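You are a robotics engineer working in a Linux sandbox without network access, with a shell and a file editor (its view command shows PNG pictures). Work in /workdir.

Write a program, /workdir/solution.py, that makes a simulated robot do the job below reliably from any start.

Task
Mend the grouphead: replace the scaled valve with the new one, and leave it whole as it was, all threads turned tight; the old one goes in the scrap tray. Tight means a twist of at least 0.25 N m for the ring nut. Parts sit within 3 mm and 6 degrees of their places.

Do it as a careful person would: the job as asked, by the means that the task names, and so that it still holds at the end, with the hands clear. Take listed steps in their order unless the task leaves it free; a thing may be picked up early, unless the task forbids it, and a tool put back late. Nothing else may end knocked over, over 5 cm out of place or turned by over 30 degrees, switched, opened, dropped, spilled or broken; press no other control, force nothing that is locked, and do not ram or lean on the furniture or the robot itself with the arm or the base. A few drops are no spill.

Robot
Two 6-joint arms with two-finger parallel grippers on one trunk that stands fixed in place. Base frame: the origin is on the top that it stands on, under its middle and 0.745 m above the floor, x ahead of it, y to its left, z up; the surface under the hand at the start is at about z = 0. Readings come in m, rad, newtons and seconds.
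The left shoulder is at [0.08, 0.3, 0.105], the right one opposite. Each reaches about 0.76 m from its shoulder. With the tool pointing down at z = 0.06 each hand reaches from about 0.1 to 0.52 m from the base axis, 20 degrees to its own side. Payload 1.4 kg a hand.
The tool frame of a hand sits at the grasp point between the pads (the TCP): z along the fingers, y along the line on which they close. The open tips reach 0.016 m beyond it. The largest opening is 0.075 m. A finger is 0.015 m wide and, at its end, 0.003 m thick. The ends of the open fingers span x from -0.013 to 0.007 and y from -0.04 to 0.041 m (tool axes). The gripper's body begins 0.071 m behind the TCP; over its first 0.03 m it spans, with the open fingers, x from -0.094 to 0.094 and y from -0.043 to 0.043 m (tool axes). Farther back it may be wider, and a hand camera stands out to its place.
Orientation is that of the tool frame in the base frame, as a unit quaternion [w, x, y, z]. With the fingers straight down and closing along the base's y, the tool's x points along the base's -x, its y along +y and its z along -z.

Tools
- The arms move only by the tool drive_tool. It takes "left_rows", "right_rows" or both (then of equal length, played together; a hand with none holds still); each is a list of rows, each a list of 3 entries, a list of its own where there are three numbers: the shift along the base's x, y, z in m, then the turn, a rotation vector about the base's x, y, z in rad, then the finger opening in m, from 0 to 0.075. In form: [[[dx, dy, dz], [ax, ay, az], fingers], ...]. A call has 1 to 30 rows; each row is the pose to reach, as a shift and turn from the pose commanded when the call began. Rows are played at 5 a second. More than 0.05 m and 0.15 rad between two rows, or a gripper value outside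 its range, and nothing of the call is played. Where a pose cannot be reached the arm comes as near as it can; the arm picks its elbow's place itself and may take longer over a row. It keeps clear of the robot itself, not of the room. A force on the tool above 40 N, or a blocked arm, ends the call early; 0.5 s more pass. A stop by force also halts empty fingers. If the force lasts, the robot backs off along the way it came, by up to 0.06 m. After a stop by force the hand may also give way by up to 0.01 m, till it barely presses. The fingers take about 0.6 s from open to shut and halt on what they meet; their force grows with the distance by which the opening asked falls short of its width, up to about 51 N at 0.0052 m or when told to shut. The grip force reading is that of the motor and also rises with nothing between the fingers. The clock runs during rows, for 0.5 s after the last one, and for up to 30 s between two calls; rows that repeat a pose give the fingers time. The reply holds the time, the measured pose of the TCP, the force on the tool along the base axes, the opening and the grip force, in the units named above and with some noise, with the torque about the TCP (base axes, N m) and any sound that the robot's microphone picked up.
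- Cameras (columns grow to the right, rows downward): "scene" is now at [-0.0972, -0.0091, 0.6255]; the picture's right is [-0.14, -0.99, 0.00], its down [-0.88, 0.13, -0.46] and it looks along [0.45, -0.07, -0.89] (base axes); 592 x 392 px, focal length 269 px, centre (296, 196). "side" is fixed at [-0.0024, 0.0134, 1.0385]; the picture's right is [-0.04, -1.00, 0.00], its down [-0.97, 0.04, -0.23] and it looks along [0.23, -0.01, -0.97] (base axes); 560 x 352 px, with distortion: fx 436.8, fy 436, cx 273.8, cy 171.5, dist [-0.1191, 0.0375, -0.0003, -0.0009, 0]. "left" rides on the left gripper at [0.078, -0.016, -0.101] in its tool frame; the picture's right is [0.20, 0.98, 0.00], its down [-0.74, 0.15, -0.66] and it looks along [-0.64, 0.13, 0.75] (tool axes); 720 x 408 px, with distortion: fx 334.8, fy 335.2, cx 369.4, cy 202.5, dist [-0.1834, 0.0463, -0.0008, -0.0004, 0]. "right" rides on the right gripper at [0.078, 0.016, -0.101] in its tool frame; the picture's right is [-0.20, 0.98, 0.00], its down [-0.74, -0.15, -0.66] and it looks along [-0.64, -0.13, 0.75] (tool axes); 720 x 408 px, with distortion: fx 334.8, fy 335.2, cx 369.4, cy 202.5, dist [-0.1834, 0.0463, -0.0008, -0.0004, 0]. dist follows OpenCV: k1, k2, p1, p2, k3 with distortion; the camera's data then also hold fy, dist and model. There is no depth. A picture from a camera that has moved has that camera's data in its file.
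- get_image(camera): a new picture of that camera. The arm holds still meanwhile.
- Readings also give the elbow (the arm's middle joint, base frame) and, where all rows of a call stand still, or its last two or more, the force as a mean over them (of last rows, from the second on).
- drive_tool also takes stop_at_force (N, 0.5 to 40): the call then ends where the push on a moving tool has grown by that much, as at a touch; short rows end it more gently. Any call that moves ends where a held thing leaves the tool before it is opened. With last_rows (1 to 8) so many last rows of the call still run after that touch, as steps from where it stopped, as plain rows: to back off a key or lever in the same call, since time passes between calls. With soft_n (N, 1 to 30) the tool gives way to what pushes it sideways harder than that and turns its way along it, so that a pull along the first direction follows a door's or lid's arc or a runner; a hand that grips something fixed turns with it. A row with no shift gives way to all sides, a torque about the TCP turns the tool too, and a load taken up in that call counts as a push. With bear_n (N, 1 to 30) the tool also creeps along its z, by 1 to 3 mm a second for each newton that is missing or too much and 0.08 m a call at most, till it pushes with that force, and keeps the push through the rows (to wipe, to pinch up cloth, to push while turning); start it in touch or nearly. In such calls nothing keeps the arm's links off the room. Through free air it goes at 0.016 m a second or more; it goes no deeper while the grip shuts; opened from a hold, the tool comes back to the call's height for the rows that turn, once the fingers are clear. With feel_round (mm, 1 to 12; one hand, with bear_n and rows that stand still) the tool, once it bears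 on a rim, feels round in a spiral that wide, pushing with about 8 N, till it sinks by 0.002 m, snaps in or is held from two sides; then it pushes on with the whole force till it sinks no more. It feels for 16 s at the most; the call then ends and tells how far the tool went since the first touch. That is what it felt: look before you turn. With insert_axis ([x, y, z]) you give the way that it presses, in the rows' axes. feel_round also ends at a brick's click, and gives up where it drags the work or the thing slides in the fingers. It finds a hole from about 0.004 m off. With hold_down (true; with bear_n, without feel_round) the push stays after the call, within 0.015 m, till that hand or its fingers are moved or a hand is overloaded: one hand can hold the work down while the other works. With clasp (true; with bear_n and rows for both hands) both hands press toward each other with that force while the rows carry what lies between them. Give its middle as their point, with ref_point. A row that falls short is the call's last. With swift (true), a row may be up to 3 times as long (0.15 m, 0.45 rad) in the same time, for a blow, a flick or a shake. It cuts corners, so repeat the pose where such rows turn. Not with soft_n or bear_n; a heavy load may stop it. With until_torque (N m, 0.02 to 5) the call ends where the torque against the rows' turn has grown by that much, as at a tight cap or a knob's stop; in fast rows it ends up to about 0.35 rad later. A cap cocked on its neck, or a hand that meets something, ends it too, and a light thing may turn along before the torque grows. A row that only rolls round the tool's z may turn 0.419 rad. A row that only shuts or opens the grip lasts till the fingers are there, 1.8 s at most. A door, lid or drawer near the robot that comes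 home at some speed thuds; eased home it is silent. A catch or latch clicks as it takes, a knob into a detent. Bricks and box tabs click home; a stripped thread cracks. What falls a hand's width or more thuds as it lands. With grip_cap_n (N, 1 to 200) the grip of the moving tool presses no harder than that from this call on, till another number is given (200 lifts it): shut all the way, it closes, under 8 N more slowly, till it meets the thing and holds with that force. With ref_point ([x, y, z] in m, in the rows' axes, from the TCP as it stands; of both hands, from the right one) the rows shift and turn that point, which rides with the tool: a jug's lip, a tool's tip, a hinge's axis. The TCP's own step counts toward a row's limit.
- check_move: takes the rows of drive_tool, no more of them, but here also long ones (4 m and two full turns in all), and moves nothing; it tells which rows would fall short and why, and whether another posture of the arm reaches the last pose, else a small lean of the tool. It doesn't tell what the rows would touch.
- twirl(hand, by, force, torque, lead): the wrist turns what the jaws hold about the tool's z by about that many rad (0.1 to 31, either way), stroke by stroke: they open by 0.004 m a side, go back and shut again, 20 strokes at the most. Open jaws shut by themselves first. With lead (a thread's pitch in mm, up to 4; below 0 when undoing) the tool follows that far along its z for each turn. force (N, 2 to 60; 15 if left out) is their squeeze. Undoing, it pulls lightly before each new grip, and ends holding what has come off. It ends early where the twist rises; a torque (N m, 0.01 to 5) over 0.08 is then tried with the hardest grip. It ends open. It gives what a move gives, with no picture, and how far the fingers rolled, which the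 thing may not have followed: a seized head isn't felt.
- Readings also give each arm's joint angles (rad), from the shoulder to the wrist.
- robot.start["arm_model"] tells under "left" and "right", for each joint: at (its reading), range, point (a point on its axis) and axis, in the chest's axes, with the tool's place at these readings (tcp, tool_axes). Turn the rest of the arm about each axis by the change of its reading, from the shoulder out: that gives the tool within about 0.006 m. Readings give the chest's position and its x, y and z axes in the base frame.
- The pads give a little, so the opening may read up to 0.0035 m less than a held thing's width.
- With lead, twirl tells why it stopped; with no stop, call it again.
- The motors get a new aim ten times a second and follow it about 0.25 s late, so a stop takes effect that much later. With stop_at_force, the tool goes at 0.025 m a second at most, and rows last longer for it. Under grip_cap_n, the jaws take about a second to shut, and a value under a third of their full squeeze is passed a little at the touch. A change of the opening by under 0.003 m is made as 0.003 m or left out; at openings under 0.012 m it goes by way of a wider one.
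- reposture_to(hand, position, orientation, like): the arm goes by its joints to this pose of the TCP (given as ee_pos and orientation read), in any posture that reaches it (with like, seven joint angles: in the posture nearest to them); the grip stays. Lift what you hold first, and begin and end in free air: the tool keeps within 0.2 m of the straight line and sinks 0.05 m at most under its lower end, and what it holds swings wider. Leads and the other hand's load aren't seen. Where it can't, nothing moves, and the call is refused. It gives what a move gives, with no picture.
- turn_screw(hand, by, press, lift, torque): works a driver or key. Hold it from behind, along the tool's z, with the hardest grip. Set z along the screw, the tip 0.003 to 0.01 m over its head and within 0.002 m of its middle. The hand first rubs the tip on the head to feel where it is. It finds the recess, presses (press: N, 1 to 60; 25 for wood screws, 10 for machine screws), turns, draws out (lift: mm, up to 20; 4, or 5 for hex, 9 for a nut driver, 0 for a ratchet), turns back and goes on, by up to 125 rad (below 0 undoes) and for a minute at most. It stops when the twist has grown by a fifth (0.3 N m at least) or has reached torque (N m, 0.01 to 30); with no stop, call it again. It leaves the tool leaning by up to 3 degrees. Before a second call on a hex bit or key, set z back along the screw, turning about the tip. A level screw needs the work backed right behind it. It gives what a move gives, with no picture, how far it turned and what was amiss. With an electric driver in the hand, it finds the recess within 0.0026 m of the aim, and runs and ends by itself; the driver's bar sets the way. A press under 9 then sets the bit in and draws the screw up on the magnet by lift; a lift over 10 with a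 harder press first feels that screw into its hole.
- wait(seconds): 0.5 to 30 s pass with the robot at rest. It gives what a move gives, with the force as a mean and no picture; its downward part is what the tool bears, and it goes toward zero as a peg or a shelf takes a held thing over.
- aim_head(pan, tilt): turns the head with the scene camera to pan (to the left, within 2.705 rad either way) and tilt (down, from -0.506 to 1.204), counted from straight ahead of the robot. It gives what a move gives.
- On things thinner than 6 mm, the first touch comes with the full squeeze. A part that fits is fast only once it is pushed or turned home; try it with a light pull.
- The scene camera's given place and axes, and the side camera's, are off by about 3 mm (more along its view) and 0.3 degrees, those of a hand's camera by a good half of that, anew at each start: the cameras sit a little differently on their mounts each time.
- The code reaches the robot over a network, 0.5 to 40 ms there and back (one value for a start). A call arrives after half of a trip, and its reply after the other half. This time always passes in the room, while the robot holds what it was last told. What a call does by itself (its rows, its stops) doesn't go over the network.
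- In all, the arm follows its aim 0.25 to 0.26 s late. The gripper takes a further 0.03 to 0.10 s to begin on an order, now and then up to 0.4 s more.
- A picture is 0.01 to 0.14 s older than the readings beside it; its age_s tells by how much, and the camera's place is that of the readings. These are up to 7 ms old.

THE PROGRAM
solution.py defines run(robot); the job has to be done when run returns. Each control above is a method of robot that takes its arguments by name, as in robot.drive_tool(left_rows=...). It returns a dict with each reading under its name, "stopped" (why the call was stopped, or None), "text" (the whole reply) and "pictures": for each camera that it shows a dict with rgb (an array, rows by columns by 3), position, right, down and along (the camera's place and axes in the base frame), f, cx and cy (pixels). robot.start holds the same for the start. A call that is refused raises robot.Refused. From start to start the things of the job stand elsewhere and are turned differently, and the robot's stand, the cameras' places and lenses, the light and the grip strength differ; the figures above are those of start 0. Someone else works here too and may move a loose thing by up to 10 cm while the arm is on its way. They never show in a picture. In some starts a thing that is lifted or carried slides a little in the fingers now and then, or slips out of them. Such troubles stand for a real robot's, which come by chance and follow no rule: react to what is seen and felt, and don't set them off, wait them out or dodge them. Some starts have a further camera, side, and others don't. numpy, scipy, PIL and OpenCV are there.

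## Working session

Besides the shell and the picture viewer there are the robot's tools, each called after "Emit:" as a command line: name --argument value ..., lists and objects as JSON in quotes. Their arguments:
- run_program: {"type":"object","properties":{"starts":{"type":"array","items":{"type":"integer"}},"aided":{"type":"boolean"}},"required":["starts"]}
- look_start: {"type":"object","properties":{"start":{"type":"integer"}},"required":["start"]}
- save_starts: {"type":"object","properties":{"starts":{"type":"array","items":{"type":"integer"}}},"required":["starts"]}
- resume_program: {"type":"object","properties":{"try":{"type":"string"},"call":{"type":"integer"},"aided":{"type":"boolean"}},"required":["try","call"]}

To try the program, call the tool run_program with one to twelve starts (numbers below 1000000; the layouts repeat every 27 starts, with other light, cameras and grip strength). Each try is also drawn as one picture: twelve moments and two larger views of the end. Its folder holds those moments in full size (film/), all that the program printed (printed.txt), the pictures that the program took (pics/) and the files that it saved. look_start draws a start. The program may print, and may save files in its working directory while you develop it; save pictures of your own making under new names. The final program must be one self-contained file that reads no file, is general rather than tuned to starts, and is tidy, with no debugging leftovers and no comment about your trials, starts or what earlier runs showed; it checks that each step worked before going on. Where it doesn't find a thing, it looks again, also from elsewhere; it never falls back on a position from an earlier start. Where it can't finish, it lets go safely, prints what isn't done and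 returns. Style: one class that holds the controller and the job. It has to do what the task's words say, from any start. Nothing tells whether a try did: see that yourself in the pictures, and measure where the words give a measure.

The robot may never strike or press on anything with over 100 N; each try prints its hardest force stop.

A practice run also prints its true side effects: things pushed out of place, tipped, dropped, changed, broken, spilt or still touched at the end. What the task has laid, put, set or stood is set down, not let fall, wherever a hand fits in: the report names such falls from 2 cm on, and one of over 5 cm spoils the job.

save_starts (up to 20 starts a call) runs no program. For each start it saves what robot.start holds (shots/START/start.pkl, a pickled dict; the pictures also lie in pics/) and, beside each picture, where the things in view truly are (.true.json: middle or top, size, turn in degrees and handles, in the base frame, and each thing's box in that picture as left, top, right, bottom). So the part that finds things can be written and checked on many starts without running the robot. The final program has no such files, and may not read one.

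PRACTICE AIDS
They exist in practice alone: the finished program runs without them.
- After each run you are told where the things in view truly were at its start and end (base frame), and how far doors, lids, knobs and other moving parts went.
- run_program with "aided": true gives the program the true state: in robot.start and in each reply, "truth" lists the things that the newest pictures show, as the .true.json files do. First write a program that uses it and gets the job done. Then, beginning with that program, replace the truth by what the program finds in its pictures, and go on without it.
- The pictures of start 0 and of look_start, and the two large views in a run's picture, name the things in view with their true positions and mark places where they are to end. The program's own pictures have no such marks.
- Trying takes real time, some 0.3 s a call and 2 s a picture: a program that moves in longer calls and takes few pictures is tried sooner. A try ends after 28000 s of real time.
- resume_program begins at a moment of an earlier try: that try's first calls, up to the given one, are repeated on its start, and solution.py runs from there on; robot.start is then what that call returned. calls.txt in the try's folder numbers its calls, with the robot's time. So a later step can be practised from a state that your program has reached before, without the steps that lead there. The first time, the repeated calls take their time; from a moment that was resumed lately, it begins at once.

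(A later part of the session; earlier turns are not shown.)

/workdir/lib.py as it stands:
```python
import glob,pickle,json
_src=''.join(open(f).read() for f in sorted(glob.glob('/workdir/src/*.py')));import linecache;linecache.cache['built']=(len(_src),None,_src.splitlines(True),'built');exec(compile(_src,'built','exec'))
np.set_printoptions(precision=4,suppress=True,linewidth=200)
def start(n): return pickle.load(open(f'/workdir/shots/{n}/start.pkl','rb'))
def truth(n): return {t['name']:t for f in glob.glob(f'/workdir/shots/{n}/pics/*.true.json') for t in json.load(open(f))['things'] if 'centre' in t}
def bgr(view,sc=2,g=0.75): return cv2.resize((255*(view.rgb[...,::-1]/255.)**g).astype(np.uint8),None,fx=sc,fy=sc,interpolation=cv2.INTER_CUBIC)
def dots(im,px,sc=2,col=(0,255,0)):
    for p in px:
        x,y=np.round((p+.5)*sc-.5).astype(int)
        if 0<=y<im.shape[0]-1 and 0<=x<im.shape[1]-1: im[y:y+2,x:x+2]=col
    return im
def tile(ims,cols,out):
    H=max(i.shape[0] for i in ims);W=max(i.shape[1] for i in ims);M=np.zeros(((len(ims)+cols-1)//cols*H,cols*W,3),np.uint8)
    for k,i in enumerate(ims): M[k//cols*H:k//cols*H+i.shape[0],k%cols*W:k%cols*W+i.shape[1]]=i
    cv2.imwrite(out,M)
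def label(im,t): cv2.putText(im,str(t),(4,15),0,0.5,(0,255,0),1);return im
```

Emit:
run_program --starts '[165,166,167,168,169,170,171,172,173,174,175,176]'

```text
start 165: the program ran to its end; ended at 663 s after 381 calls; force stops 0; side effects: none; picture: runs/031_start165/film.png
truly, at the start (base frame, m): new valve middle [0.394, 0.092, 0.043], turned 66.0 degrees; valve cover middle [0.3, 0.075, 0.108], turned -90.0 degrees; ring nut middle [0.3, 0.075, 0.096], turned -90.0 degrees; scrap tray top [0.23, -0.09, 0.016], turned 90.0 degrees; grouphead leaflet middle [0.571, 0.162, 0.133], turned -90.0 degrees; spare grouphead middle [0.278, 0.075, 0.055], turned -90.0 degrees; white parts board middle [0.285, 0.075, 0.014], turned -90.0 degrees; scrap tray middle [0.23, -0.09, 0.023], turned -90.0 degrees
truly, at the end (base frame, m): new valve middle [0.3, 0.076, 0.091], turned 34.0 degrees; valve cover middle [0.3, 0.075, 0.108], turned -90.0 degrees; ring nut middle [0.3, 0.075, 0.096], turned -68.0 degrees; scaled valve middle [0.233, -0.09, 0.025], turned -140.0 degrees; scrap tray top [0.23, -0.09, 0.016], turned 90.0 degrees; scrap tray middle [0.23, -0.09, 0.023], turned -90.0 degrees; spare grouphead middle [0.278, 0.075, 0.055], turned -90.0 degrees; white parts board middle [0.285, 0.075, 0.014], turned -90.0 degrees; grouphead leaflet middle [0.571, 0.162, 0.133], turned -90.0 degrees
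The grouphead is mended.

start 166: the program ran to its end; ended at 621 s after 365 calls; force stops 0; side effects: none; picture: runs/031_start166/film.png
truly, at the start (base frame, m): new valve middle [0.375, -0.19, 0.043], turned -53.0 degrees; valve cover middle [0.3, 0.025, 0.108], turned -90.0 degrees; ring nut middle [0.3, 0.025, 0.096], turned -90.0 degrees; scrap tray top [0.23, -0.14, 0.016], turned 90.0 degrees; grouphead leaflet middle [0.549, 0.185, 0.133], turned -92.0 degrees; scrap tray middle [0.23, -0.14, 0.023], turned -90.0 degrees; spare grouphead middle [0.278, 0.025, 0.055], turned -90.0 degrees; white parts board middle [0.285, 0.025, 0.014], turned -90.0 degrees
truly, at the end (base frame, m): new valve middle [0.3, 0.025, 0.091], turned -18.0 degrees; valve cover middle [0.299, 0.025, 0.108], turned -91.0 degrees; ring nut middle [0.3, 0.025, 0.096], turned 36.0 degrees; scaled valve middle [0.23, -0.141, 0.025], turned 36.0 degrees; scrap tray top [0.23, -0.14, 0.016], turned 90.0 degrees; scrap tray middle [0.23, -0.14, 0.023], turned -90.0 degrees; spare grouphead middle [0.278, 0.025, 0.055], turned -90.0 degrees; white parts board middle [0.285, 0.025, 0.014], turned -90.0 degrees; grouphead leaflet middle [0.549, 0.185, 0.133], turned -92.0 degrees
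The grouphead is mended.

start 167: the program ran to its end; ended at 680 s after 384 calls; force stops 0; side effects: none; picture: runs/031_start167/film.png
truly, at the start (base frame, m): new valve middle [0.438, -0.079, 0.009], turned 60.0 degrees; valve cover middle [0.3, 0.075, 0.108], turned -90.0 degrees; ring nut middle [0.3, 0.075, 0.096], turned -90.0 degrees; scrap tray top [0.23, -0.09, 0.016], turned 90.0 degrees; grouphead leaflet middle [0.553, 0.143, 0.133], turned -87.0 degrees; spare grouphead middle [0.278, 0.075, 0.055], turned -90.0 degrees; white parts board middle [0.285, 0.075, 0.014], turned -90.0 degrees; scrap tray middle [0.23, -0.09, 0.023], turned -90.0 degrees
truly, at the end (base frame, m): new valve middle [0.3, 0.076, 0.091], turned -101.0 degrees; valve cover middle [0.3, 0.075, 0.108], turned -89.0 degrees; ring nut middle [0.3, 0.075, 0.096], turned 24.0 degrees; scaled valve middle [0.23, -0.096, 0.025], turned 37.0 degrees; scrap tray top [0.23, -0.09, 0.016], turned 90.0 degrees; scrap tray middle [0.23, -0.09, 0.023], turned -90.0 degrees; spare grouphead middle [0.277, 0.075, 0.055], turned -90.0 degrees; white parts board middle [0.285, 0.075, 0.014], turned -90.0 degrees; grouphead leaflet middle [0.553, 0.143, 0.133], turned -87.0 degrees
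The grouphead is mended.

start 168: the program ran to its end; ended at 653 s after 377 calls; force stops 0; side effects: none; picture: runs/031_start168/film.png
truly, at the start (base frame, m): new valve middle [0.325, -0.041, 0.043], turned 50.0 degrees; valve cover middle [0.3, 0.075, 0.108], turned -90.0 degrees; ring nut middle [0.3, 0.075, 0.096], turned -90.0 degrees; scrap tray top [0.23, -0.09, 0.016], turned 90.0 degrees; grouphead leaflet middle [0.539, 0.236, 0.133], turned -93.0 degrees; spare grouphead middle [0.278, 0.075, 0.055], turned -90.0 degrees; white parts board middle [0.285, 0.075, 0.014], turned -90.0 degrees; scrap tray middle [0.23, -0.09, 0.023], turned -90.0 degrees
truly, at the end (base frame, m): new valve middle [0.3, 0.075, 0.091], turned 53.0 degrees; valve cover middle [0.3, 0.075, 0.108], turned -85.0 degrees; ring nut middle [0.3, 0.075, 0.096], turned 82.0 degrees; scaled valve middle [0.22, -0.09, 0.025], turned -12.0 degrees; scrap tray top [0.23, -0.09, 0.016], turned 90.0 degrees; scrap tray middle [0.23, -0.09, 0.023], turned -90.0 degrees; grouphead leaflet middle [0.539, 0.236, 0.133], turned -93.0 degrees; spare grouphead middle [0.278, 0.075, 0.055], turned -90.0 degrees; white parts board middle [0.285, 0.075, 0.014], turned -90.0 degrees
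The grouphead is mended.

start 169: the program ran to its end; ended at 625 s after 361 calls; force stops 0; side effects: none; picture: runs/031_start169/film.png
truly, at the start (base frame, m): new valve middle [0.384, -0.05, 0.043], turned -158.0 degrees; valve cover middle [0.35, 0.125, 0.108], turned -90.0 degrees; ring nut middle [0.35, 0.125, 0.096], turned -90.0 degrees; scrap tray top [0.28, -0.04, 0.016], turned 90.0 degrees; spare grouphead middle [0.328, 0.125, 0.055], turned -90.0 degrees; white parts board middle [0.335, 0.125, 0.014], turned -90.0 degrees; grouphead leaflet middle [0.602, 0.215, 0.133], turned -85.0 degrees; scrap tray middle [0.28, -0.04, 0.023], turned -90.0 degrees
truly, at the end (base frame, m): new valve middle [0.35, 0.125, 0.091], turned -136.0 degrees; valve cover middle [0.35, 0.125, 0.108], turned -90.0 degrees; ring nut middle [0.35, 0.125, 0.096], turned 39.0 degrees; scaled valve middle [0.284, -0.03, 0.025], turned 34.0 degrees; scrap tray top [0.28, -0.04, 0.016], turned 90.0 degrees; scrap tray middle [0.28, -0.04, 0.023], turned -90.0 degrees; spare grouphead middle [0.328, 0.125, 0.055], turned -90.0 degrees; white parts board middle [0.335, 0.125, 0.014], turned -90.0 degrees; grouphead leaflet middle [0.602, 0.215, 0.133], turned -85.0 degrees
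The grouphead is mended.

start 170: the program ran to its end; ended at 720 s after 422 calls; force stops 0; side effects: none; picture: runs/031_start170/film.png
truly, at the start (base frame, m): new valve middle [0.415, 0.015, 0.043], turned 78.0 degrees; valve cover middle [0.35, 0.125, 0.108], turned -90.0 degrees; ring nut middle [0.35, 0.125, 0.096], turned -90.0 degrees; scrap tray top [0.309, -0.017, 0.016], turned -164.0 degrees; spare grouphead middle [0.328, 0.125, 0.055], turned -90.0 degrees; white parts board middle [0.335, 0.125, 0.014], turned -90.0 degrees; grouphead leaflet middle [0.611, 0.258, 0.133], turned -88.0 degrees; scrap tray middle [0.309, -0.017, 0.023], turned 16.0 degrees
truly, at the end (base frame, m): new valve middle [0.35, 0.126, 0.091], turned 76.0 degrees; valve cover middle [0.35, 0.125, 0.108], turned -66.0 degrees; ring nut middle [0.35, 0.125, 0.096], turned 48.0 degrees; scaled valve middle [0.312, -0.018, 0.025], turned -98.0 degrees; scrap tray top [0.309, -0.017, 0.016], turned -164.0 degrees; scrap tray middle [0.309, -0.017, 0.023], turned 16.0 degrees; spare grouphead middle [0.328, 0.125, 0.055], turned -90.0 degrees; white parts board middle [0.335, 0.125, 0.014], turned -90.0 degrees; grouphead leaflet middle [0.611, 0.258, 0.133], turned -88.0 degrees
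Mishap: the valve cover does not go down
The grouphead is mended.

start 171: the program ran to its end; ended at 638 s after 368 calls; force stops 0; side effects: none; picture: runs/031_start171/film.png
truly, at the start (base frame, m): new valve middle [0.389, 0.012, 0.043], turned -136.0 degrees; valve cover middle [0.3, 0.125, 0.108], turned -90.0 degrees; ring nut middle [0.3, 0.125, 0.096], turned -90.0 degrees; scrap tray top [0.269, -0.037, 0.016], turned -142.0 degrees; spare grouphead middle [0.278, 0.125, 0.055], turned -90.0 degrees; grouphead leaflet middle [0.541, 0.12, 0.133], turned -90.0 degrees; white parts board middle [0.285, 0.125, 0.014], turned -90.0 degrees; scrap tray middle [0.269, -0.037, 0.023], turned 38.0 degrees
truly, at the end (base frame, m): new valve middle [0.3, 0.125, 0.091], turned -122.0 degrees; valve cover middle [0.3, 0.125, 0.108], turned -90.0 degrees; ring nut middle [0.3, 0.125, 0.096], turned 86.0 degrees; scaled valve middle [0.268, -0.05, 0.025], turned 43.0 degrees; scrap tray top [0.269, -0.037, 0.016], turned -142.0 degrees; scrap tray middle [0.269, -0.037, 0.023], turned 38.0 degrees; spare grouphead middle [0.277, 0.125, 0.055], turned -90.0 degrees; white parts board middle [0.285, 0.125, 0.014], turned -90.0 degrees; grouphead leaflet middle [0.541, 0.12, 0.133], turned -90.0 degrees
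The grouphead is mended.

start 172: the program ran to its end; ended at 678 s after 408 calls; force stops 0; side effects: none; picture: runs/031_start172/film.png
truly, at the start (base frame, m): new valve middle [0.358, -0.1, 0.043], turned -109.0 degrees; valve cover middle [0.35, 0.025, 0.108], turned -90.0 degrees; ring nut middle [0.35, 0.025, 0.096], turned -90.0 degrees; scrap tray top [0.28, -0.14, 0.016], turned 90.0 degrees; scrap tray middle [0.28, -0.14, 0.023], turned -90.0 degrees; spare grouphead middle [0.328, 0.025, 0.055], turned -90.0 degrees; grouphead leaflet middle [0.602, 0.086, 0.133], turned -93.0 degrees; white parts board middle [0.335, 0.025, 0.014], turned -90.0 degrees
truly, at the end (base frame, m): new valve middle [0.351, 0.025, 0.091], turned -99.0 degrees; valve cover middle [0.35, 0.025, 0.108], turned -85.0 degrees; ring nut middle [0.35, 0.025, 0.096], turned 54.0 degrees; scaled valve middle [0.282, -0.14, 0.025], turned -80.0 degrees; scrap tray top [0.28, -0.14, 0.016], turned 90.0 degrees; scrap tray middle [0.28, -0.14, 0.023], turned -90.0 degrees; spare grouphead middle [0.328, 0.025, 0.055], turned -90.0 degrees; white parts board middle [0.335, 0.025, 0.014], turned -90.0 degrees
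The grouphead is mended.

start 173: the program ran to its end; ended at 613 s after 344 calls; force stops 0; side effects: none; picture: runs/031_start173/film.png
truly, at the start (base frame, m): new valve middle [0.381, -0.152, 0.043], turned -60.0 degrees; valve cover middle [0.3, 0.075, 0.108], turned -90.0 degrees; ring nut middle [0.3, 0.075, 0.096], turned -90.0 degrees; scrap tray top [0.25, -0.091, 0.016], turned 69.0 degrees; grouphead leaflet middle [0.544, 0.243, 0.133], turned -93.0 degrees; spare grouphead middle [0.278, 0.075, 0.055], turned -90.0 degrees; white parts board middle [0.285, 0.075, 0.014], turned -90.0 degrees; scrap tray middle [0.25, -0.091, 0.023], turned -111.0 degrees
truly, at the end (base frame, m): new valve middle [0.3, 0.075, 0.091], turned -23.0 degrees; valve cover middle [0.3, 0.075, 0.108], turned -90.0 degrees; ring nut middle [0.3, 0.075, 0.096], turned 93.0 degrees; scaled valve middle [0.253, -0.095, 0.025], turned 65.0 degrees; scrap tray top [0.25, -0.091, 0.016], turned 69.0 degrees; scrap tray middle [0.25, -0.091, 0.023], turned -111.0 degrees; grouphead leaflet middle [0.544, 0.243, 0.133], turned -93.0 degrees; spare grouphead middle [0.277, 0.075, 0.055], turned -90.0 degrees; white parts board middle [0.285, 0.075, 0.014], turned -90.0 degrees
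The grouphead is mended.

start 174: the program ran to its end; ended at 629 s after 366 calls; force stops 0; side effects: none; picture: runs/031_start174/film.png
truly, at the start (base frame, m): new valve middle [0.44, -0.095, 0.043], turned 90.0 degrees; valve cover middle [0.35, 0.125, 0.108], turned -90.0 degrees; ring nut middle [0.35, 0.125, 0.096], turned -90.0 degrees; scrap tray top [0.28, -0.04, 0.016], turned 90.0 degrees; spare grouphead middle [0.328, 0.125, 0.055], turned -90.0 degrees; white parts board middle [0.335, 0.125, 0.014], turned -90.0 degrees; grouphead leaflet middle [0.59, 0.159, 0.133], turned -86.0 degrees; scrap tray middle [0.28, -0.04, 0.023], turned -90.0 degrees
truly, at the end (base frame, m): new valve middle [0.349, 0.125, 0.091], turned 109.0 degrees; valve cover middle [0.35, 0.125, 0.108], turned -86.0 degrees; ring nut middle [0.35, 0.125, 0.096], turned 81.0 degrees; scaled valve middle [0.278, -0.042, 0.025], turned -42.0 degrees; scrap tray top [0.28, -0.04, 0.016], turned 90.0 degrees; scrap tray middle [0.28, -0.04, 0.023], turned -90.0 degrees; spare grouphead middle [0.327, 0.125, 0.055], turned -90.0 degrees; white parts board middle [0.335, 0.125, 0.014], turned -90.0 degrees; grouphead leaflet middle [0.59, 0.159, 0.133], turned -86.0 degrees
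The grouphead is mended.

start 175: the program ran to its end; ended at 621 s after 349 calls; force stops 0; side effects: none; picture: runs/031_start175/film.png
truly, at the start (base frame, m): new valve middle [0.448, 0.049, 0.043], turned -37.0 degrees; valve cover middle [0.35, 0.125, 0.108], turned -90.0 degrees; ring nut middle [0.35, 0.125, 0.096], turned -90.0 degrees; scrap tray top [0.28, -0.04, 0.016], turned 90.0 degrees; spare grouphead middle [0.328, 0.125, 0.055], turned -90.0 degrees; white parts board middle [0.335, 0.125, 0.014], turned -90.0 degrees; grouphead leaflet middle [0.594, 0.137, 0.133], turned -92.0 degrees; scrap tray middle [0.28, -0.04, 0.023], turned -90.0 degrees
truly, at the end (base frame, m): new valve middle [0.349, 0.125, 0.091], turned -48.0 degrees; valve cover middle [0.349, 0.125, 0.108], turned -93.0 degrees; ring nut middle [0.35, 0.125, 0.096], turned 79.0 degrees; scaled valve middle [0.271, -0.039, 0.025], turned 11.0 degrees; scrap tray top [0.28, -0.04, 0.016], turned 90.0 degrees; scrap tray middle [0.28, -0.04, 0.023], turned -90.0 degrees; spare grouphead middle [0.327, 0.125, 0.055], turned -90.0 degrees; white parts board middle [0.335, 0.125, 0.014], turned -90.0 degrees
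The grouphead is mended.

start 176: the program ran to its end; ended at 658 s after 370 calls; force stops 0; side effects: none; picture: runs/031_start176/film.png
truly, at the start (base frame, m): new valve middle [0.324, -0.069, 0.043], turned 178.0 degrees; valve cover middle [0.3, 0.075, 0.108], turned -90.0 degrees; ring nut middle [0.3, 0.075, 0.096], turned -90.0 degrees; scrap tray top [0.23, -0.09, 0.016], turned 90.0 degrees; grouphead leaflet middle [0.563, 0.121, 0.133], turned -90.0 degrees; spare grouphead middle [0.278, 0.075, 0.055], turned -90.0 degrees; white parts board middle [0.285, 0.075, 0.014], turned -90.0 degrees; scrap tray middle [0.23, -0.09, 0.023], turned -90.0 degrees
truly, at the end (base frame, m): new valve middle [0.3, 0.076, 0.091], turned -171.0 degrees; valve cover middle [0.3, 0.075, 0.108], turned -82.0 degrees; ring nut middle [0.3, 0.075, 0.096], turned 80.0 degrees; scaled valve middle [0.224, -0.088, 0.025], turned 44.0 degrees; scrap tray top [0.23, -0.09, 0.016], turned 90.0 degrees; scrap tray middle [0.23, -0.09, 0.023], turned -90.0 degrees; spare grouphead middle [0.277, 0.075, 0.055], turned -90.0 degrees; white parts board middle [0.285, 0.075, 0.014], turned -90.0 degrees
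Mishap: the valve cover does not go down
The grouphead is mended.
```

View /workdir/runs/031_start170/film.png

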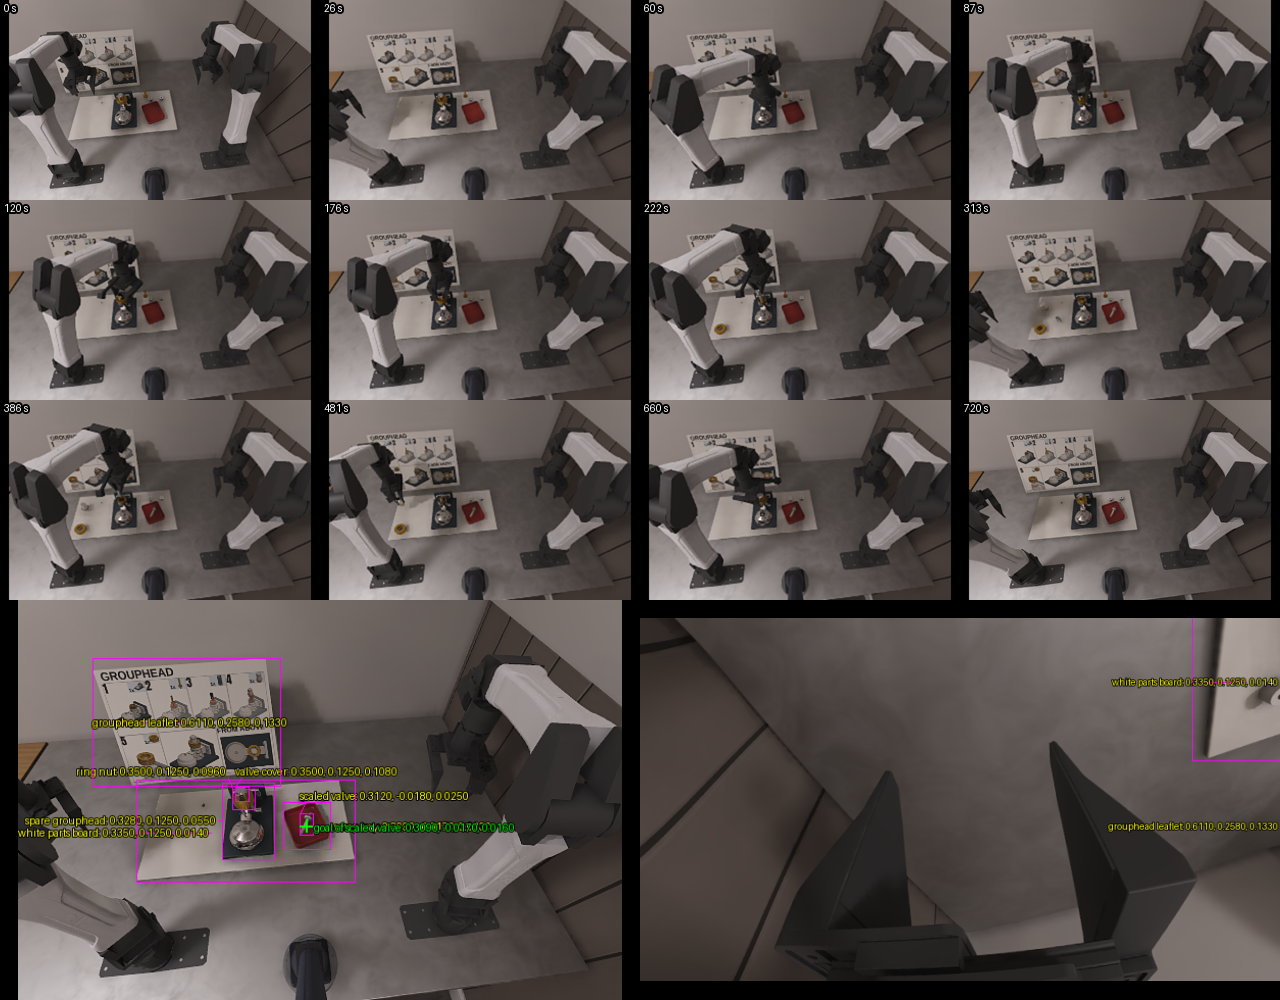

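```bash
cd /workdir; ls runs/031_start170 runs/031_start170/pics | head -80; cat start0/pics/000_scene.true.json 2>/dev/null | head -50; python - <<'E'
from lib import *
t=truth(0)
for k,v in t.items(): print(k,{a:b for a,b in v.items() if a!='name'})
E
```

```text
runs/031_start170:
calls.txt
film
film.png
pics
printed.txt
solution.py

runs/031_start170/pics:
000_left.json
000_left.png
000_right.json
000_right.png
000_scene.json
000_scene.png
000_side.json
000_side.png
006_left.json
006_left.png
009_left.json
009_left.png
013_right.json
013_right.png
015_right.json
015_right.png
018_scene.json
018_scene.png
019_scene.json
019_scene.png
023_left.json
023_left.png
026_left.json
026_left.png
030_left.json
030_left.png
034_left.json
034_left.png
047_left.json
047_left.png
059_left.json
059_left.png
071_left.json
071_left.png
082_left.json
082_left.png
093_left.json
093_left.png
108_left.json
108_left.png
117_left.json
117_left.png
127_left.json
127_left.png
136_left.json
136_left.png
146_left.json
146_left.png
155_left.json
155_left.png
165_left.json
165_left.png
173_left.json
173_left.png
188_right.json
188_right.png
190_right.json
190_right.png
194_left.json
194_left.png
213_left.json
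213_left.png
214_left.json
214_left.png
232_left.json
232_left.png
234_left.json
234_left.png
236_left.json
236_left.png
240_left.json
new valve {'centre': [0.301, -0.079, 0.043], 'size': [0.022, 0.022, 0.062], 'yaw': -7.0, 'tilt': 0, 'foot_top_z': [0.012, 0.074]}
valve cover {'centre': [0.3, 0.125, 0.108], 'size': [0.035, 0.035, 0.046], 'yaw': -90.0, 'tilt': 0, 'foot_top_z': [0.085, 0.131]}
ring nut {'centre': [0.3, 0.125, 0.096], 'size': [0.048, 0.048, 0.019], 'yaw': -90.0, 'tilt': 0, 'foot_top_z': [0.087, 0.106]}
grouphead leaflet {'centre': [0.532, 0.165, 0.133], 'size': [0.42, 0.193, 0.265], 'yaw': -90.0, 'tilt': 0, 'foot_top_z': [0.0, 0.265], 'box': [-6, 53, 467, 434]}
spare grouphead {'centre': [0.278, 0.125, 0.055], 'size': [0.12, 0.175, 0.085], 'yaw': -90.0, 'tilt': 0, 'foot_top_z': [0.012, 0.097], 'box': [-7, -24, 202, 20]}
white parts board {'centre': [0.285, 0.125, 0.014], 'size': [0.5, 0.25, 0.027], 'yaw': -90.0, 'tilt': 0, 'foot_top_z': [0.0, 0.027], 'box': [-7, -22, 560, 134]}
scrap tray {'centre': [0.23, -0.04, 0.023], 'size': [0.11, 0.09, 0.022], 'yaw': -90.0, 'tilt': 0, 'foot_top_z': [0.012, 0.034]}
```

```bash
cd /workdir; python - <<'E'
import cv2,glob,numpy as np
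from lib import *
fs=sorted(glob.glob('runs/031_start170/pics/*_left.png'))
print([f[-12:-9] for f in fs])
ims=[]
for n in ('009','173','194','213','214'):
    im=cv2.imread(f'runs/031_start170/pics/{n}_left.png');ims.append(label(im,n))
ims.append(label(cv2.imread(fs[-1]),'last'))
tile([ (255*(i/255.)**0.7).astype(np.uint8) for i in ims],2,'v1.png')
E
```

```text
['000', '006', '009', '023', '026', '030', '034', '047', '059', '071', '082', '093', '108', '117', '127', '136', '146', '155', '165', '173', '194', '213', '214', '232', '234', '236', '240', '248', '250', '272', '275', '285', '286', '317', '320', '329', '338', '339', '354', '356', '358', '361', '370', '371', '389', '391', '395', '403', '413', '422', '432', '441', '451']
```

View /workdir/v1.png

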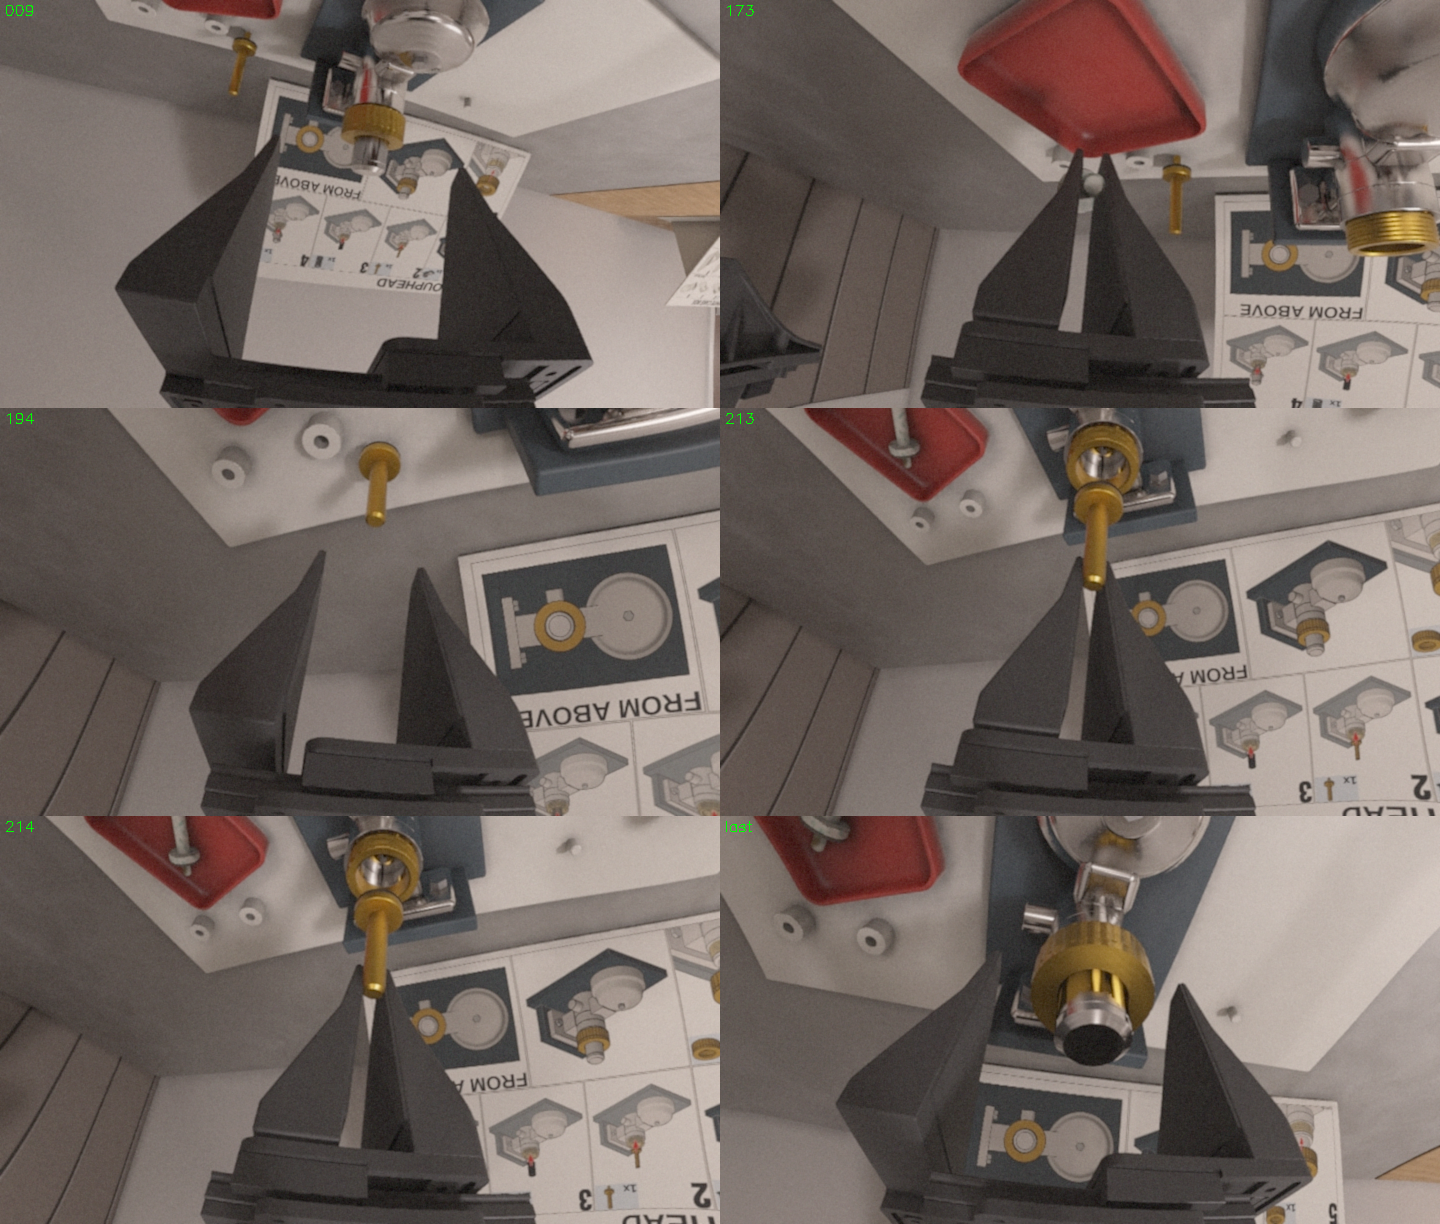

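Emit:
run_program --starts '[177,178,179,180,181,182,183,184,185,186,187,188]'

```text
start 177: the program ran to its end; ended at 670 s after 395 calls; force stops 0; side effects: none; picture: runs/032_start177/film.png
truly, at the start (base frame, m): new valve middle [0.415, -0.076, 0.043], turned 32.0 degrees; valve cover middle [0.35, 0.125, 0.108], turned -90.0 degrees; ring nut middle [0.35, 0.125, 0.096], turned -90.0 degrees; scrap tray top [0.28, -0.04, 0.016], turned 90.0 degrees; spare grouphead middle [0.328, 0.125, 0.055], turned -90.0 degrees; grouphead leaflet middle [0.602, 0.279, 0.133], turned -92.0 degrees; white parts board middle [0.335, 0.125, 0.014], turned -90.0 degrees; scrap tray middle [0.28, -0.04, 0.023], turned -90.0 degrees
truly, at the end (base frame, m): new valve middle [0.35, 0.125, 0.091], turned 52.0 degrees; valve cover middle [0.35, 0.125, 0.108], turned -93.0 degrees; ring nut middle [0.35, 0.125, 0.096], turned -108.0 degrees; scaled valve middle [0.281, -0.042, 0.025], turned -113.0 degrees; scrap tray top [0.28, -0.04, 0.016], turned 90.0 degrees; spare grouphead middle [0.327, 0.125, 0.055], turned -90.0 degrees; white parts board middle [0.335, 0.125, 0.014], turned -90.0 degrees; grouphead leaflet middle [0.602, 0.279, 0.133], turned -92.0 degrees; scrap tray middle [0.28, -0.04, 0.023], turned -90.0 degrees
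Mishap: the valve cover does not go down
The grouphead is mended.

start 178: the program ran to its end; ended at 617 s after 365 calls; force stops 0; side effects: none; picture: runs/032_start178/film.png
truly, at the start (base frame, m): new valve middle [0.357, -0.092, 0.043], turned 6.0 degrees; valve cover middle [0.35, 0.125, 0.108], turned -90.0 degrees; ring nut middle [0.35, 0.125, 0.096], turned -90.0 degrees; scrap tray top [0.28, -0.04, 0.016], turned 90.0 degrees; spare grouphead middle [0.328, 0.125, 0.055], turned -90.0 degrees; white parts board middle [0.335, 0.125, 0.014], turned -90.0 degrees; grouphead leaflet middle [0.593, 0.118, 0.133], turned -93.0 degrees; scrap tray middle [0.28, -0.04, 0.023], turned -90.0 degrees
truly, at the end (base frame, m): new valve middle [0.35, 0.124, 0.091], turned 22.0 degrees; valve cover middle [0.35, 0.125, 0.108], turned -90.0 degrees; ring nut middle [0.35, 0.125, 0.096], turned 52.0 degrees; scaled valve middle [0.288, -0.034, 0.025], turned 34.0 degrees; scrap tray top [0.28, -0.04, 0.016], turned 90.0 degrees; scrap tray middle [0.28, -0.04, 0.023], turned -90.0 degrees; spare grouphead middle [0.327, 0.125, 0.055], turned -90.0 degrees; white parts board middle [0.335, 0.125, 0.014], turned -90.0 degrees
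The grouphead is mended.

start 179: the program ran to its end; ended at 616 s after 347 calls; force stops 0; side effects: none; picture: runs/032_start179/film.png
truly, at the start (base frame, m): new valve middle [0.441, -0.09, 0.043], turned -89.0 degrees; valve cover middle [0.35, 0.125, 0.108], turned -90.0 degrees; ring nut middle [0.35, 0.125, 0.096], turned -90.0 degrees; scrap tray top [0.311, -0.059, 0.016], turned 110.0 degrees; spare grouphead middle [0.328, 0.125, 0.055], turned -90.0 degrees; grouphead leaflet middle [0.594, 0.212, 0.133], turned -93.0 degrees; white parts board middle [0.335, 0.125, 0.014], turned -90.0 degrees; scrap tray middle [0.311, -0.059, 0.023], turned -70.0 degrees
truly, at the end (base frame, m): new valve middle [0.35, 0.125, 0.091], turned -78.0 degrees; valve cover middle [0.349, 0.125, 0.108], turned -89.0 degrees; ring nut middle [0.35, 0.125, 0.096], turned 78.0 degrees; scaled valve middle [0.315, -0.064, 0.025], turned -83.0 degrees; scrap tray top [0.311, -0.059, 0.016], turned 110.0 degrees; scrap tray middle [0.311, -0.059, 0.023], turned -70.0 degrees; spare grouphead middle [0.328, 0.125, 0.055], turned -90.0 degrees; white parts board middle [0.335, 0.125, 0.014], turned -90.0 degrees; grouphead leaflet middle [0.594, 0.212, 0.133], turned -93.0 degrees
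The grouphead is mended.

start 180: the program ran to its end; ended at 663 s after 371 calls; force stops 0; side effects: none; picture: runs/032_start180/film.png
truly, at the start (base frame, m): new valve middle [0.414, -0.097, 0.031], turned 28.0 degrees; valve cover middle [0.3, 0.075, 0.108], turned -90.0 degrees; ring nut middle [0.3, 0.075, 0.096], turned -90.0 degrees; scrap tray top [0.252, -0.087, 0.016], turned 154.0 degrees; grouphead leaflet middle [0.549, 0.192, 0.133], turned -88.0 degrees; spare grouphead middle [0.278, 0.075, 0.055], turned -90.0 degrees; white parts board middle [0.285, 0.075, 0.014], turned -90.0 degrees; scrap tray middle [0.252, -0.087, 0.023], turned -26.0 degrees
truly, at the end (base frame, m): new valve middle [0.299, 0.075, 0.091], turned 63.0 degrees; valve cover middle [0.3, 0.075, 0.108], turned -83.0 degrees; ring nut middle [0.3, 0.075, 0.096], turned 29.0 degrees; scaled valve middle [0.254, -0.088, 0.025], turned -108.0 degrees; scrap tray top [0.252, -0.087, 0.016], turned 154.0 degrees; scrap tray middle [0.252, -0.087, 0.023], turned -26.0 degrees; spare grouphead middle [0.277, 0.075, 0.055], turned -90.0 degrees; grouphead leaflet middle [0.549, 0.192, 0.133], turned -88.0 degrees; white parts board middle [0.285, 0.075, 0.014], turned -90.0 degrees
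The grouphead is mended.

start 181: the program ran to its end; ended at 613 s after 352 calls; force stops 0; side effects: none; picture: runs/032_start181/film.png
truly, at the start (base frame, m): new valve middle [0.388, -0.091, 0.043], turned 153.0 degrees; valve cover middle [0.3, 0.075, 0.108], turned -90.0 degrees; ring nut middle [0.3, 0.075, 0.096], turned -90.0 degrees; scrap tray top [0.23, -0.09, 0.016], turned 90.0 degrees; grouphead leaflet middle [0.548, 0.196, 0.133], turned -84.0 degrees; spare grouphead middle [0.278, 0.075, 0.055], turned -90.0 degrees; white parts board middle [0.285, 0.075, 0.014], turned -90.0 degrees; scrap tray middle [0.23, -0.09, 0.023], turned -90.0 degrees
truly, at the end (base frame, m): new valve middle [0.299, 0.075, 0.091], turned -178.0 degrees; valve cover middle [0.299, 0.075, 0.108], turned -87.0 degrees; ring nut middle [0.3, 0.075, 0.096], turned 61.0 degrees; scaled valve middle [0.234, -0.096, 0.025], turned -138.0 degrees; scrap tray top [0.23, -0.09, 0.016], turned 90.0 degrees; scrap tray middle [0.23, -0.09, 0.023], turned -90.0 degrees; spare grouphead middle [0.277, 0.075, 0.055], turned -90.0 degrees; grouphead leaflet middle [0.548, 0.196, 0.133], turned -84.0 degrees; white parts board middle [0.285, 0.075, 0.014], turned -90.0 degrees
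The grouphead is mended.

start 182: the program ran to its end; ended at 756 s after 431 calls; force stops 0; side effects: none; picture: runs/032_start182/film.png
truly, at the start (base frame, m): new valve middle [0.38, -0.209, 0.043], turned -97.0 degrees; valve cover middle [0.35, 0.025, 0.108], turned -90.0 degrees; ring nut middle [0.35, 0.025, 0.096], turned -90.0 degrees; scrap tray top [0.328, -0.117, 0.016], turned -76.0 degrees; scrap tray middle [0.328, -0.117, 0.023], turned 104.0 degrees; spare grouphead middle [0.328, 0.025, 0.055], turned -90.0 degrees; white parts board middle [0.335, 0.025, 0.014], turned -90.0 degrees; grouphead leaflet middle [0.608, 0.036, 0.133], turned -88.0 degrees
truly, at the end (base frame, m): new valve middle [0.349, 0.025, 0.091], turned -52.0 degrees; valve cover middle [0.35, 0.025, 0.108], turned -79.0 degrees; ring nut middle [0.35, 0.025, 0.096], turned -139.0 degrees; scaled valve middle [0.33, -0.116, 0.025], turned 114.0 degrees; scrap tray top [0.328, -0.117, 0.016], turned -76.0 degrees; scrap tray middle [0.328, -0.117, 0.023], turned 104.0 degrees; spare grouphead middle [0.328, 0.025, 0.055], turned -90.0 degrees; white parts board middle [0.335, 0.025, 0.014], turned -90.0 degrees
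Mishap: the valve cover slipped out of the fingers
Mishap: the new valve does not go down
The grouphead is mended.

start 183: the program ran to its end; ended at 618 s after 358 calls; force stops 0; side effects: none; picture: runs/032_start183/film.png
truly, at the start (base frame, m): new valve middle [0.38, -0.194, 0.009], turned 76.0 degrees; valve cover middle [0.35, 0.125, 0.108], turned -90.0 degrees; ring nut middle [0.35, 0.125, 0.096], turned -90.0 degrees; scrap tray top [0.28, -0.04, 0.016], turned 90.0 degrees; spare grouphead middle [0.328, 0.125, 0.055], turned -90.0 degrees; white parts board middle [0.335, 0.125, 0.014], turned -90.0 degrees; grouphead leaflet middle [0.608, 0.232, 0.133], turned -92.0 degrees; scrap tray middle [0.28, -0.04, 0.023], turned -90.0 degrees
truly, at the end (base frame, m): new valve middle [0.35, 0.125, 0.091], turned 180.0 degrees; valve cover middle [0.35, 0.125, 0.108], turned -89.0 degrees; ring nut middle [0.35, 0.125, 0.096], turned 79.0 degrees; scaled valve middle [0.272, -0.042, 0.025], turned 13.0 degrees; scrap tray top [0.28, -0.04, 0.016], turned 90.0 degrees; scrap tray middle [0.28, -0.04, 0.023], turned -90.0 degrees; spare grouphead middle [0.327, 0.125, 0.055], turned -90.0 degrees; white parts board middle [0.335, 0.125, 0.014], turned -90.0 degrees; grouphead leaflet middle [0.608, 0.232, 0.133], turned -92.0 degrees
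The grouphead is mended.

start 184: the program ran to its end; ended at 688 s after 398 calls; force stops 0; side effects: none; picture: runs/032_start184/film.png
truly, at the start (base frame, m): new valve middle [0.392, -0.108, 0.043], turned 179.0 degrees; valve cover middle [0.35, 0.125, 0.108], turned -90.0 degrees; ring nut middle [0.35, 0.125, 0.096], turned -90.0 degrees; scrap tray top [0.28, -0.04, 0.016], turned 90.0 degrees; grouphead leaflet middle [0.581, 0.27, 0.133], turned -90.0 degrees; spare grouphead middle [0.328, 0.125, 0.055], turned -90.0 degrees; white parts board middle [0.335, 0.125, 0.014], turned -90.0 degrees; scrap tray middle [0.28, -0.04, 0.023], turned -90.0 degrees
truly, at the end (base frame, m): new valve middle [0.35, 0.126, 0.091], turned -166.0 degrees; valve cover middle [0.35, 0.125, 0.108], turned -91.0 degrees; ring nut middle [0.35, 0.125, 0.096], turned 81.0 degrees; scaled valve middle [0.276, -0.042, 0.025], turned 5.0 degrees; scrap tray top [0.28, -0.04, 0.016], turned 90.0 degrees; scrap tray middle [0.28, -0.04, 0.023], turned -90.0 degrees; spare grouphead middle [0.328, 0.125, 0.055], turned -90.0 degrees; white parts board middle [0.335, 0.125, 0.014], turned -90.0 degrees; grouphead leaflet middle [0.581, 0.27, 0.133], turned -90.0 degrees
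Mishap: the valve cover does not go down
The grouphead is mended.

start 185: the program ran to its end; ended at 665 s after 394 calls; force stops 0; side effects: none; picture: runs/032_start185/film.png
truly, at the start (base frame, m): new valve middle [0.367, -0.226, 0.043], turned 32.0 degrees; valve cover middle [0.35, -0.025, 0.108], turned -90.0 degrees; ring nut middle [0.35, -0.025, 0.096], turned -90.0 degrees; scrap tray top [0.28, -0.19, 0.016], turned 90.0 degrees; scrap tray middle [0.28, -0.19, 0.023], turned -90.0 degrees; spare grouphead middle [0.328, -0.025, 0.055], turned -90.0 degrees; white parts board middle [0.335, -0.025, 0.014], turned -90.0 degrees; grouphead leaflet middle [0.599, 0.065, 0.133], turned -90.0 degrees; teal parts board middle [0.42, 0.255, -0.176], turned -90.0 degrees
truly, at the end (base frame, m): new valve middle [0.349, -0.025, 0.091], turned 58.0 degrees; valve cover middle [0.35, -0.025, 0.108], turned -88.0 degrees; ring nut middle [0.35, -0.025, 0.096], turned 93.0 degrees; scaled valve middle [0.282, -0.189, 0.025], turned -140.0 degrees; scrap tray top [0.28, -0.19, 0.016], turned 90.0 degrees; scrap tray middle [0.28, -0.19, 0.023], turned -90.0 degrees; spare grouphead middle [0.328, -0.025, 0.055], turned -90.0 degrees; white parts board middle [0.335, -0.025, 0.014], turned -90.0 degrees; oat bar middle [0.235, 0.875, 0.019], turned -93.0 degrees
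The grouphead is mended.

start 186: the program ran to its end; ended at 734 s after 422 calls; force stops 0; side effects: none; picture: runs/032_start186/film.png
truly, at the start (base frame, m): new valve middle [0.36, -0.067, 0.021], turned 159.0 degrees; valve cover middle [0.3, 0.075, 0.108], turned -90.0 degrees; ring nut middle [0.3, 0.075, 0.096], turned -90.0 degrees; scrap tray top [0.23, -0.09, 0.016], turned 90.0 degrees; grouphead leaflet middle [0.531, 0.112, 0.133], turned -88.0 degrees; spare grouphead middle [0.278, 0.075, 0.055], turned -90.0 degrees; white parts board middle [0.285, 0.075, 0.014], turned -90.0 degrees; scrap tray middle [0.23, -0.09, 0.023], turned -90.0 degrees; teal parts board middle [0.37, 0.355, -0.176], turned -90.0 degrees
truly, at the end (base frame, m): new valve middle [0.3, 0.075, 0.091], turned -43.0 degrees; valve cover middle [0.299, 0.075, 0.108], turned -87.0 degrees; ring nut middle [0.3, 0.075, 0.096], turned 111.0 degrees; scaled valve middle [0.233, -0.095, 0.025], turned -139.0 degrees; scrap tray top [0.23, -0.09, 0.016], turned 90.0 degrees; scrap tray middle [0.23, -0.09, 0.023], turned -90.0 degrees; spare grouphead middle [0.277, 0.075, 0.055], turned -90.0 degrees; white parts board middle [0.285, 0.075, 0.014], turned -90.0 degrees; teal parts board middle [0.37, 0.355, -0.176], turned -90.0 degrees; grouphead leaflet middle [0.531, 0.112, 0.133], turned -88.0 degrees
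Mishap: the new valve slipped out of the fingers
The grouphead is mended.

start 187: the program ran to its end; ended at 706 s after 396 calls; force stops 0; side effects: none; picture: runs/032_start187/film.png
truly, at the start (base frame, m): new valve middle [0.411, -0.141, 0.017], turned 78.0 degrees; valve cover middle [0.3, 0.075, 0.108], turned -90.0 degrees; ring nut middle [0.3, 0.075, 0.096], turned -90.0 degrees; scrap tray top [0.23, -0.09, 0.016], turned 90.0 degrees; grouphead leaflet middle [0.531, 0.218, 0.133], turned -90.0 degrees; spare grouphead middle [0.278, 0.075, 0.055], turned -90.0 degrees; white parts board middle [0.285, 0.075, 0.014], turned -90.0 degrees; scrap tray middle [0.23, -0.09, 0.023], turned -90.0 degrees
truly, at the end (base frame, m): new valve middle [0.3, 0.075, 0.091], turned -50.0 degrees; valve cover middle [0.3, 0.075, 0.108], turned -89.0 degrees; ring nut middle [0.3, 0.075, 0.096], turned 53.0 degrees; scaled valve middle [0.232, -0.09, 0.025], turned -139.0 degrees; scrap tray top [0.23, -0.09, 0.016], turned 90.0 degrees; scrap tray middle [0.23, -0.09, 0.023], turned -90.0 degrees; grouphead leaflet middle [0.531, 0.218, 0.133], turned -90.0 degrees; spare grouphead middle [0.277, 0.075, 0.055], turned -90.0 degrees; white parts board middle [0.285, 0.075, 0.014], turned -90.0 degrees
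Mishap: the new valve is no longer where it was
The grouphead is mended.

start 188: the program ran to its end; ended at 756 s after 431 calls; force stops 0; side effects: none; picture: runs/032_start188/film.png
truly, at the start (base frame, m): new valve middle [0.251, -0.321, 0.009], turned -28.0 degrees; valve cover middle [0.3, 0.025, 0.108], turned -90.0 degrees; ring nut middle [0.3, 0.025, 0.096], turned -90.0 degrees; scrap tray top [0.247, -0.131, 0.016], turned 72.0 degrees; scrap tray middle [0.247, -0.131, 0.023], turned -108.0 degrees; grouphead leaflet middle [0.55, 0.096, 0.133], turned -94.0 degrees; spare grouphead middle [0.278, 0.025, 0.055], turned -90.0 degrees; white parts board middle [0.285, 0.025, 0.014], turned -90.0 degrees
truly, at the end (base frame, m): new valve middle [0.3, 0.026, 0.091], turned 159.0 degrees; valve cover middle [0.3, 0.025, 0.108], turned -88.0 degrees; ring nut middle [0.3, 0.025, 0.096], turned 21.0 degrees; scaled valve middle [0.245, -0.135, 0.025], turned 67.0 degrees; scrap tray top [0.247, -0.131, 0.016], turned 72.0 degrees; scrap tray middle [0.247, -0.131, 0.023], turned -108.0 degrees; spare grouphead middle [0.277, 0.025, 0.055], turned -90.0 degrees; white parts board middle [0.285, 0.025, 0.014], turned -90.0 degrees
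Mishap: the valve cover does not go down
The grouphead is mended.
```

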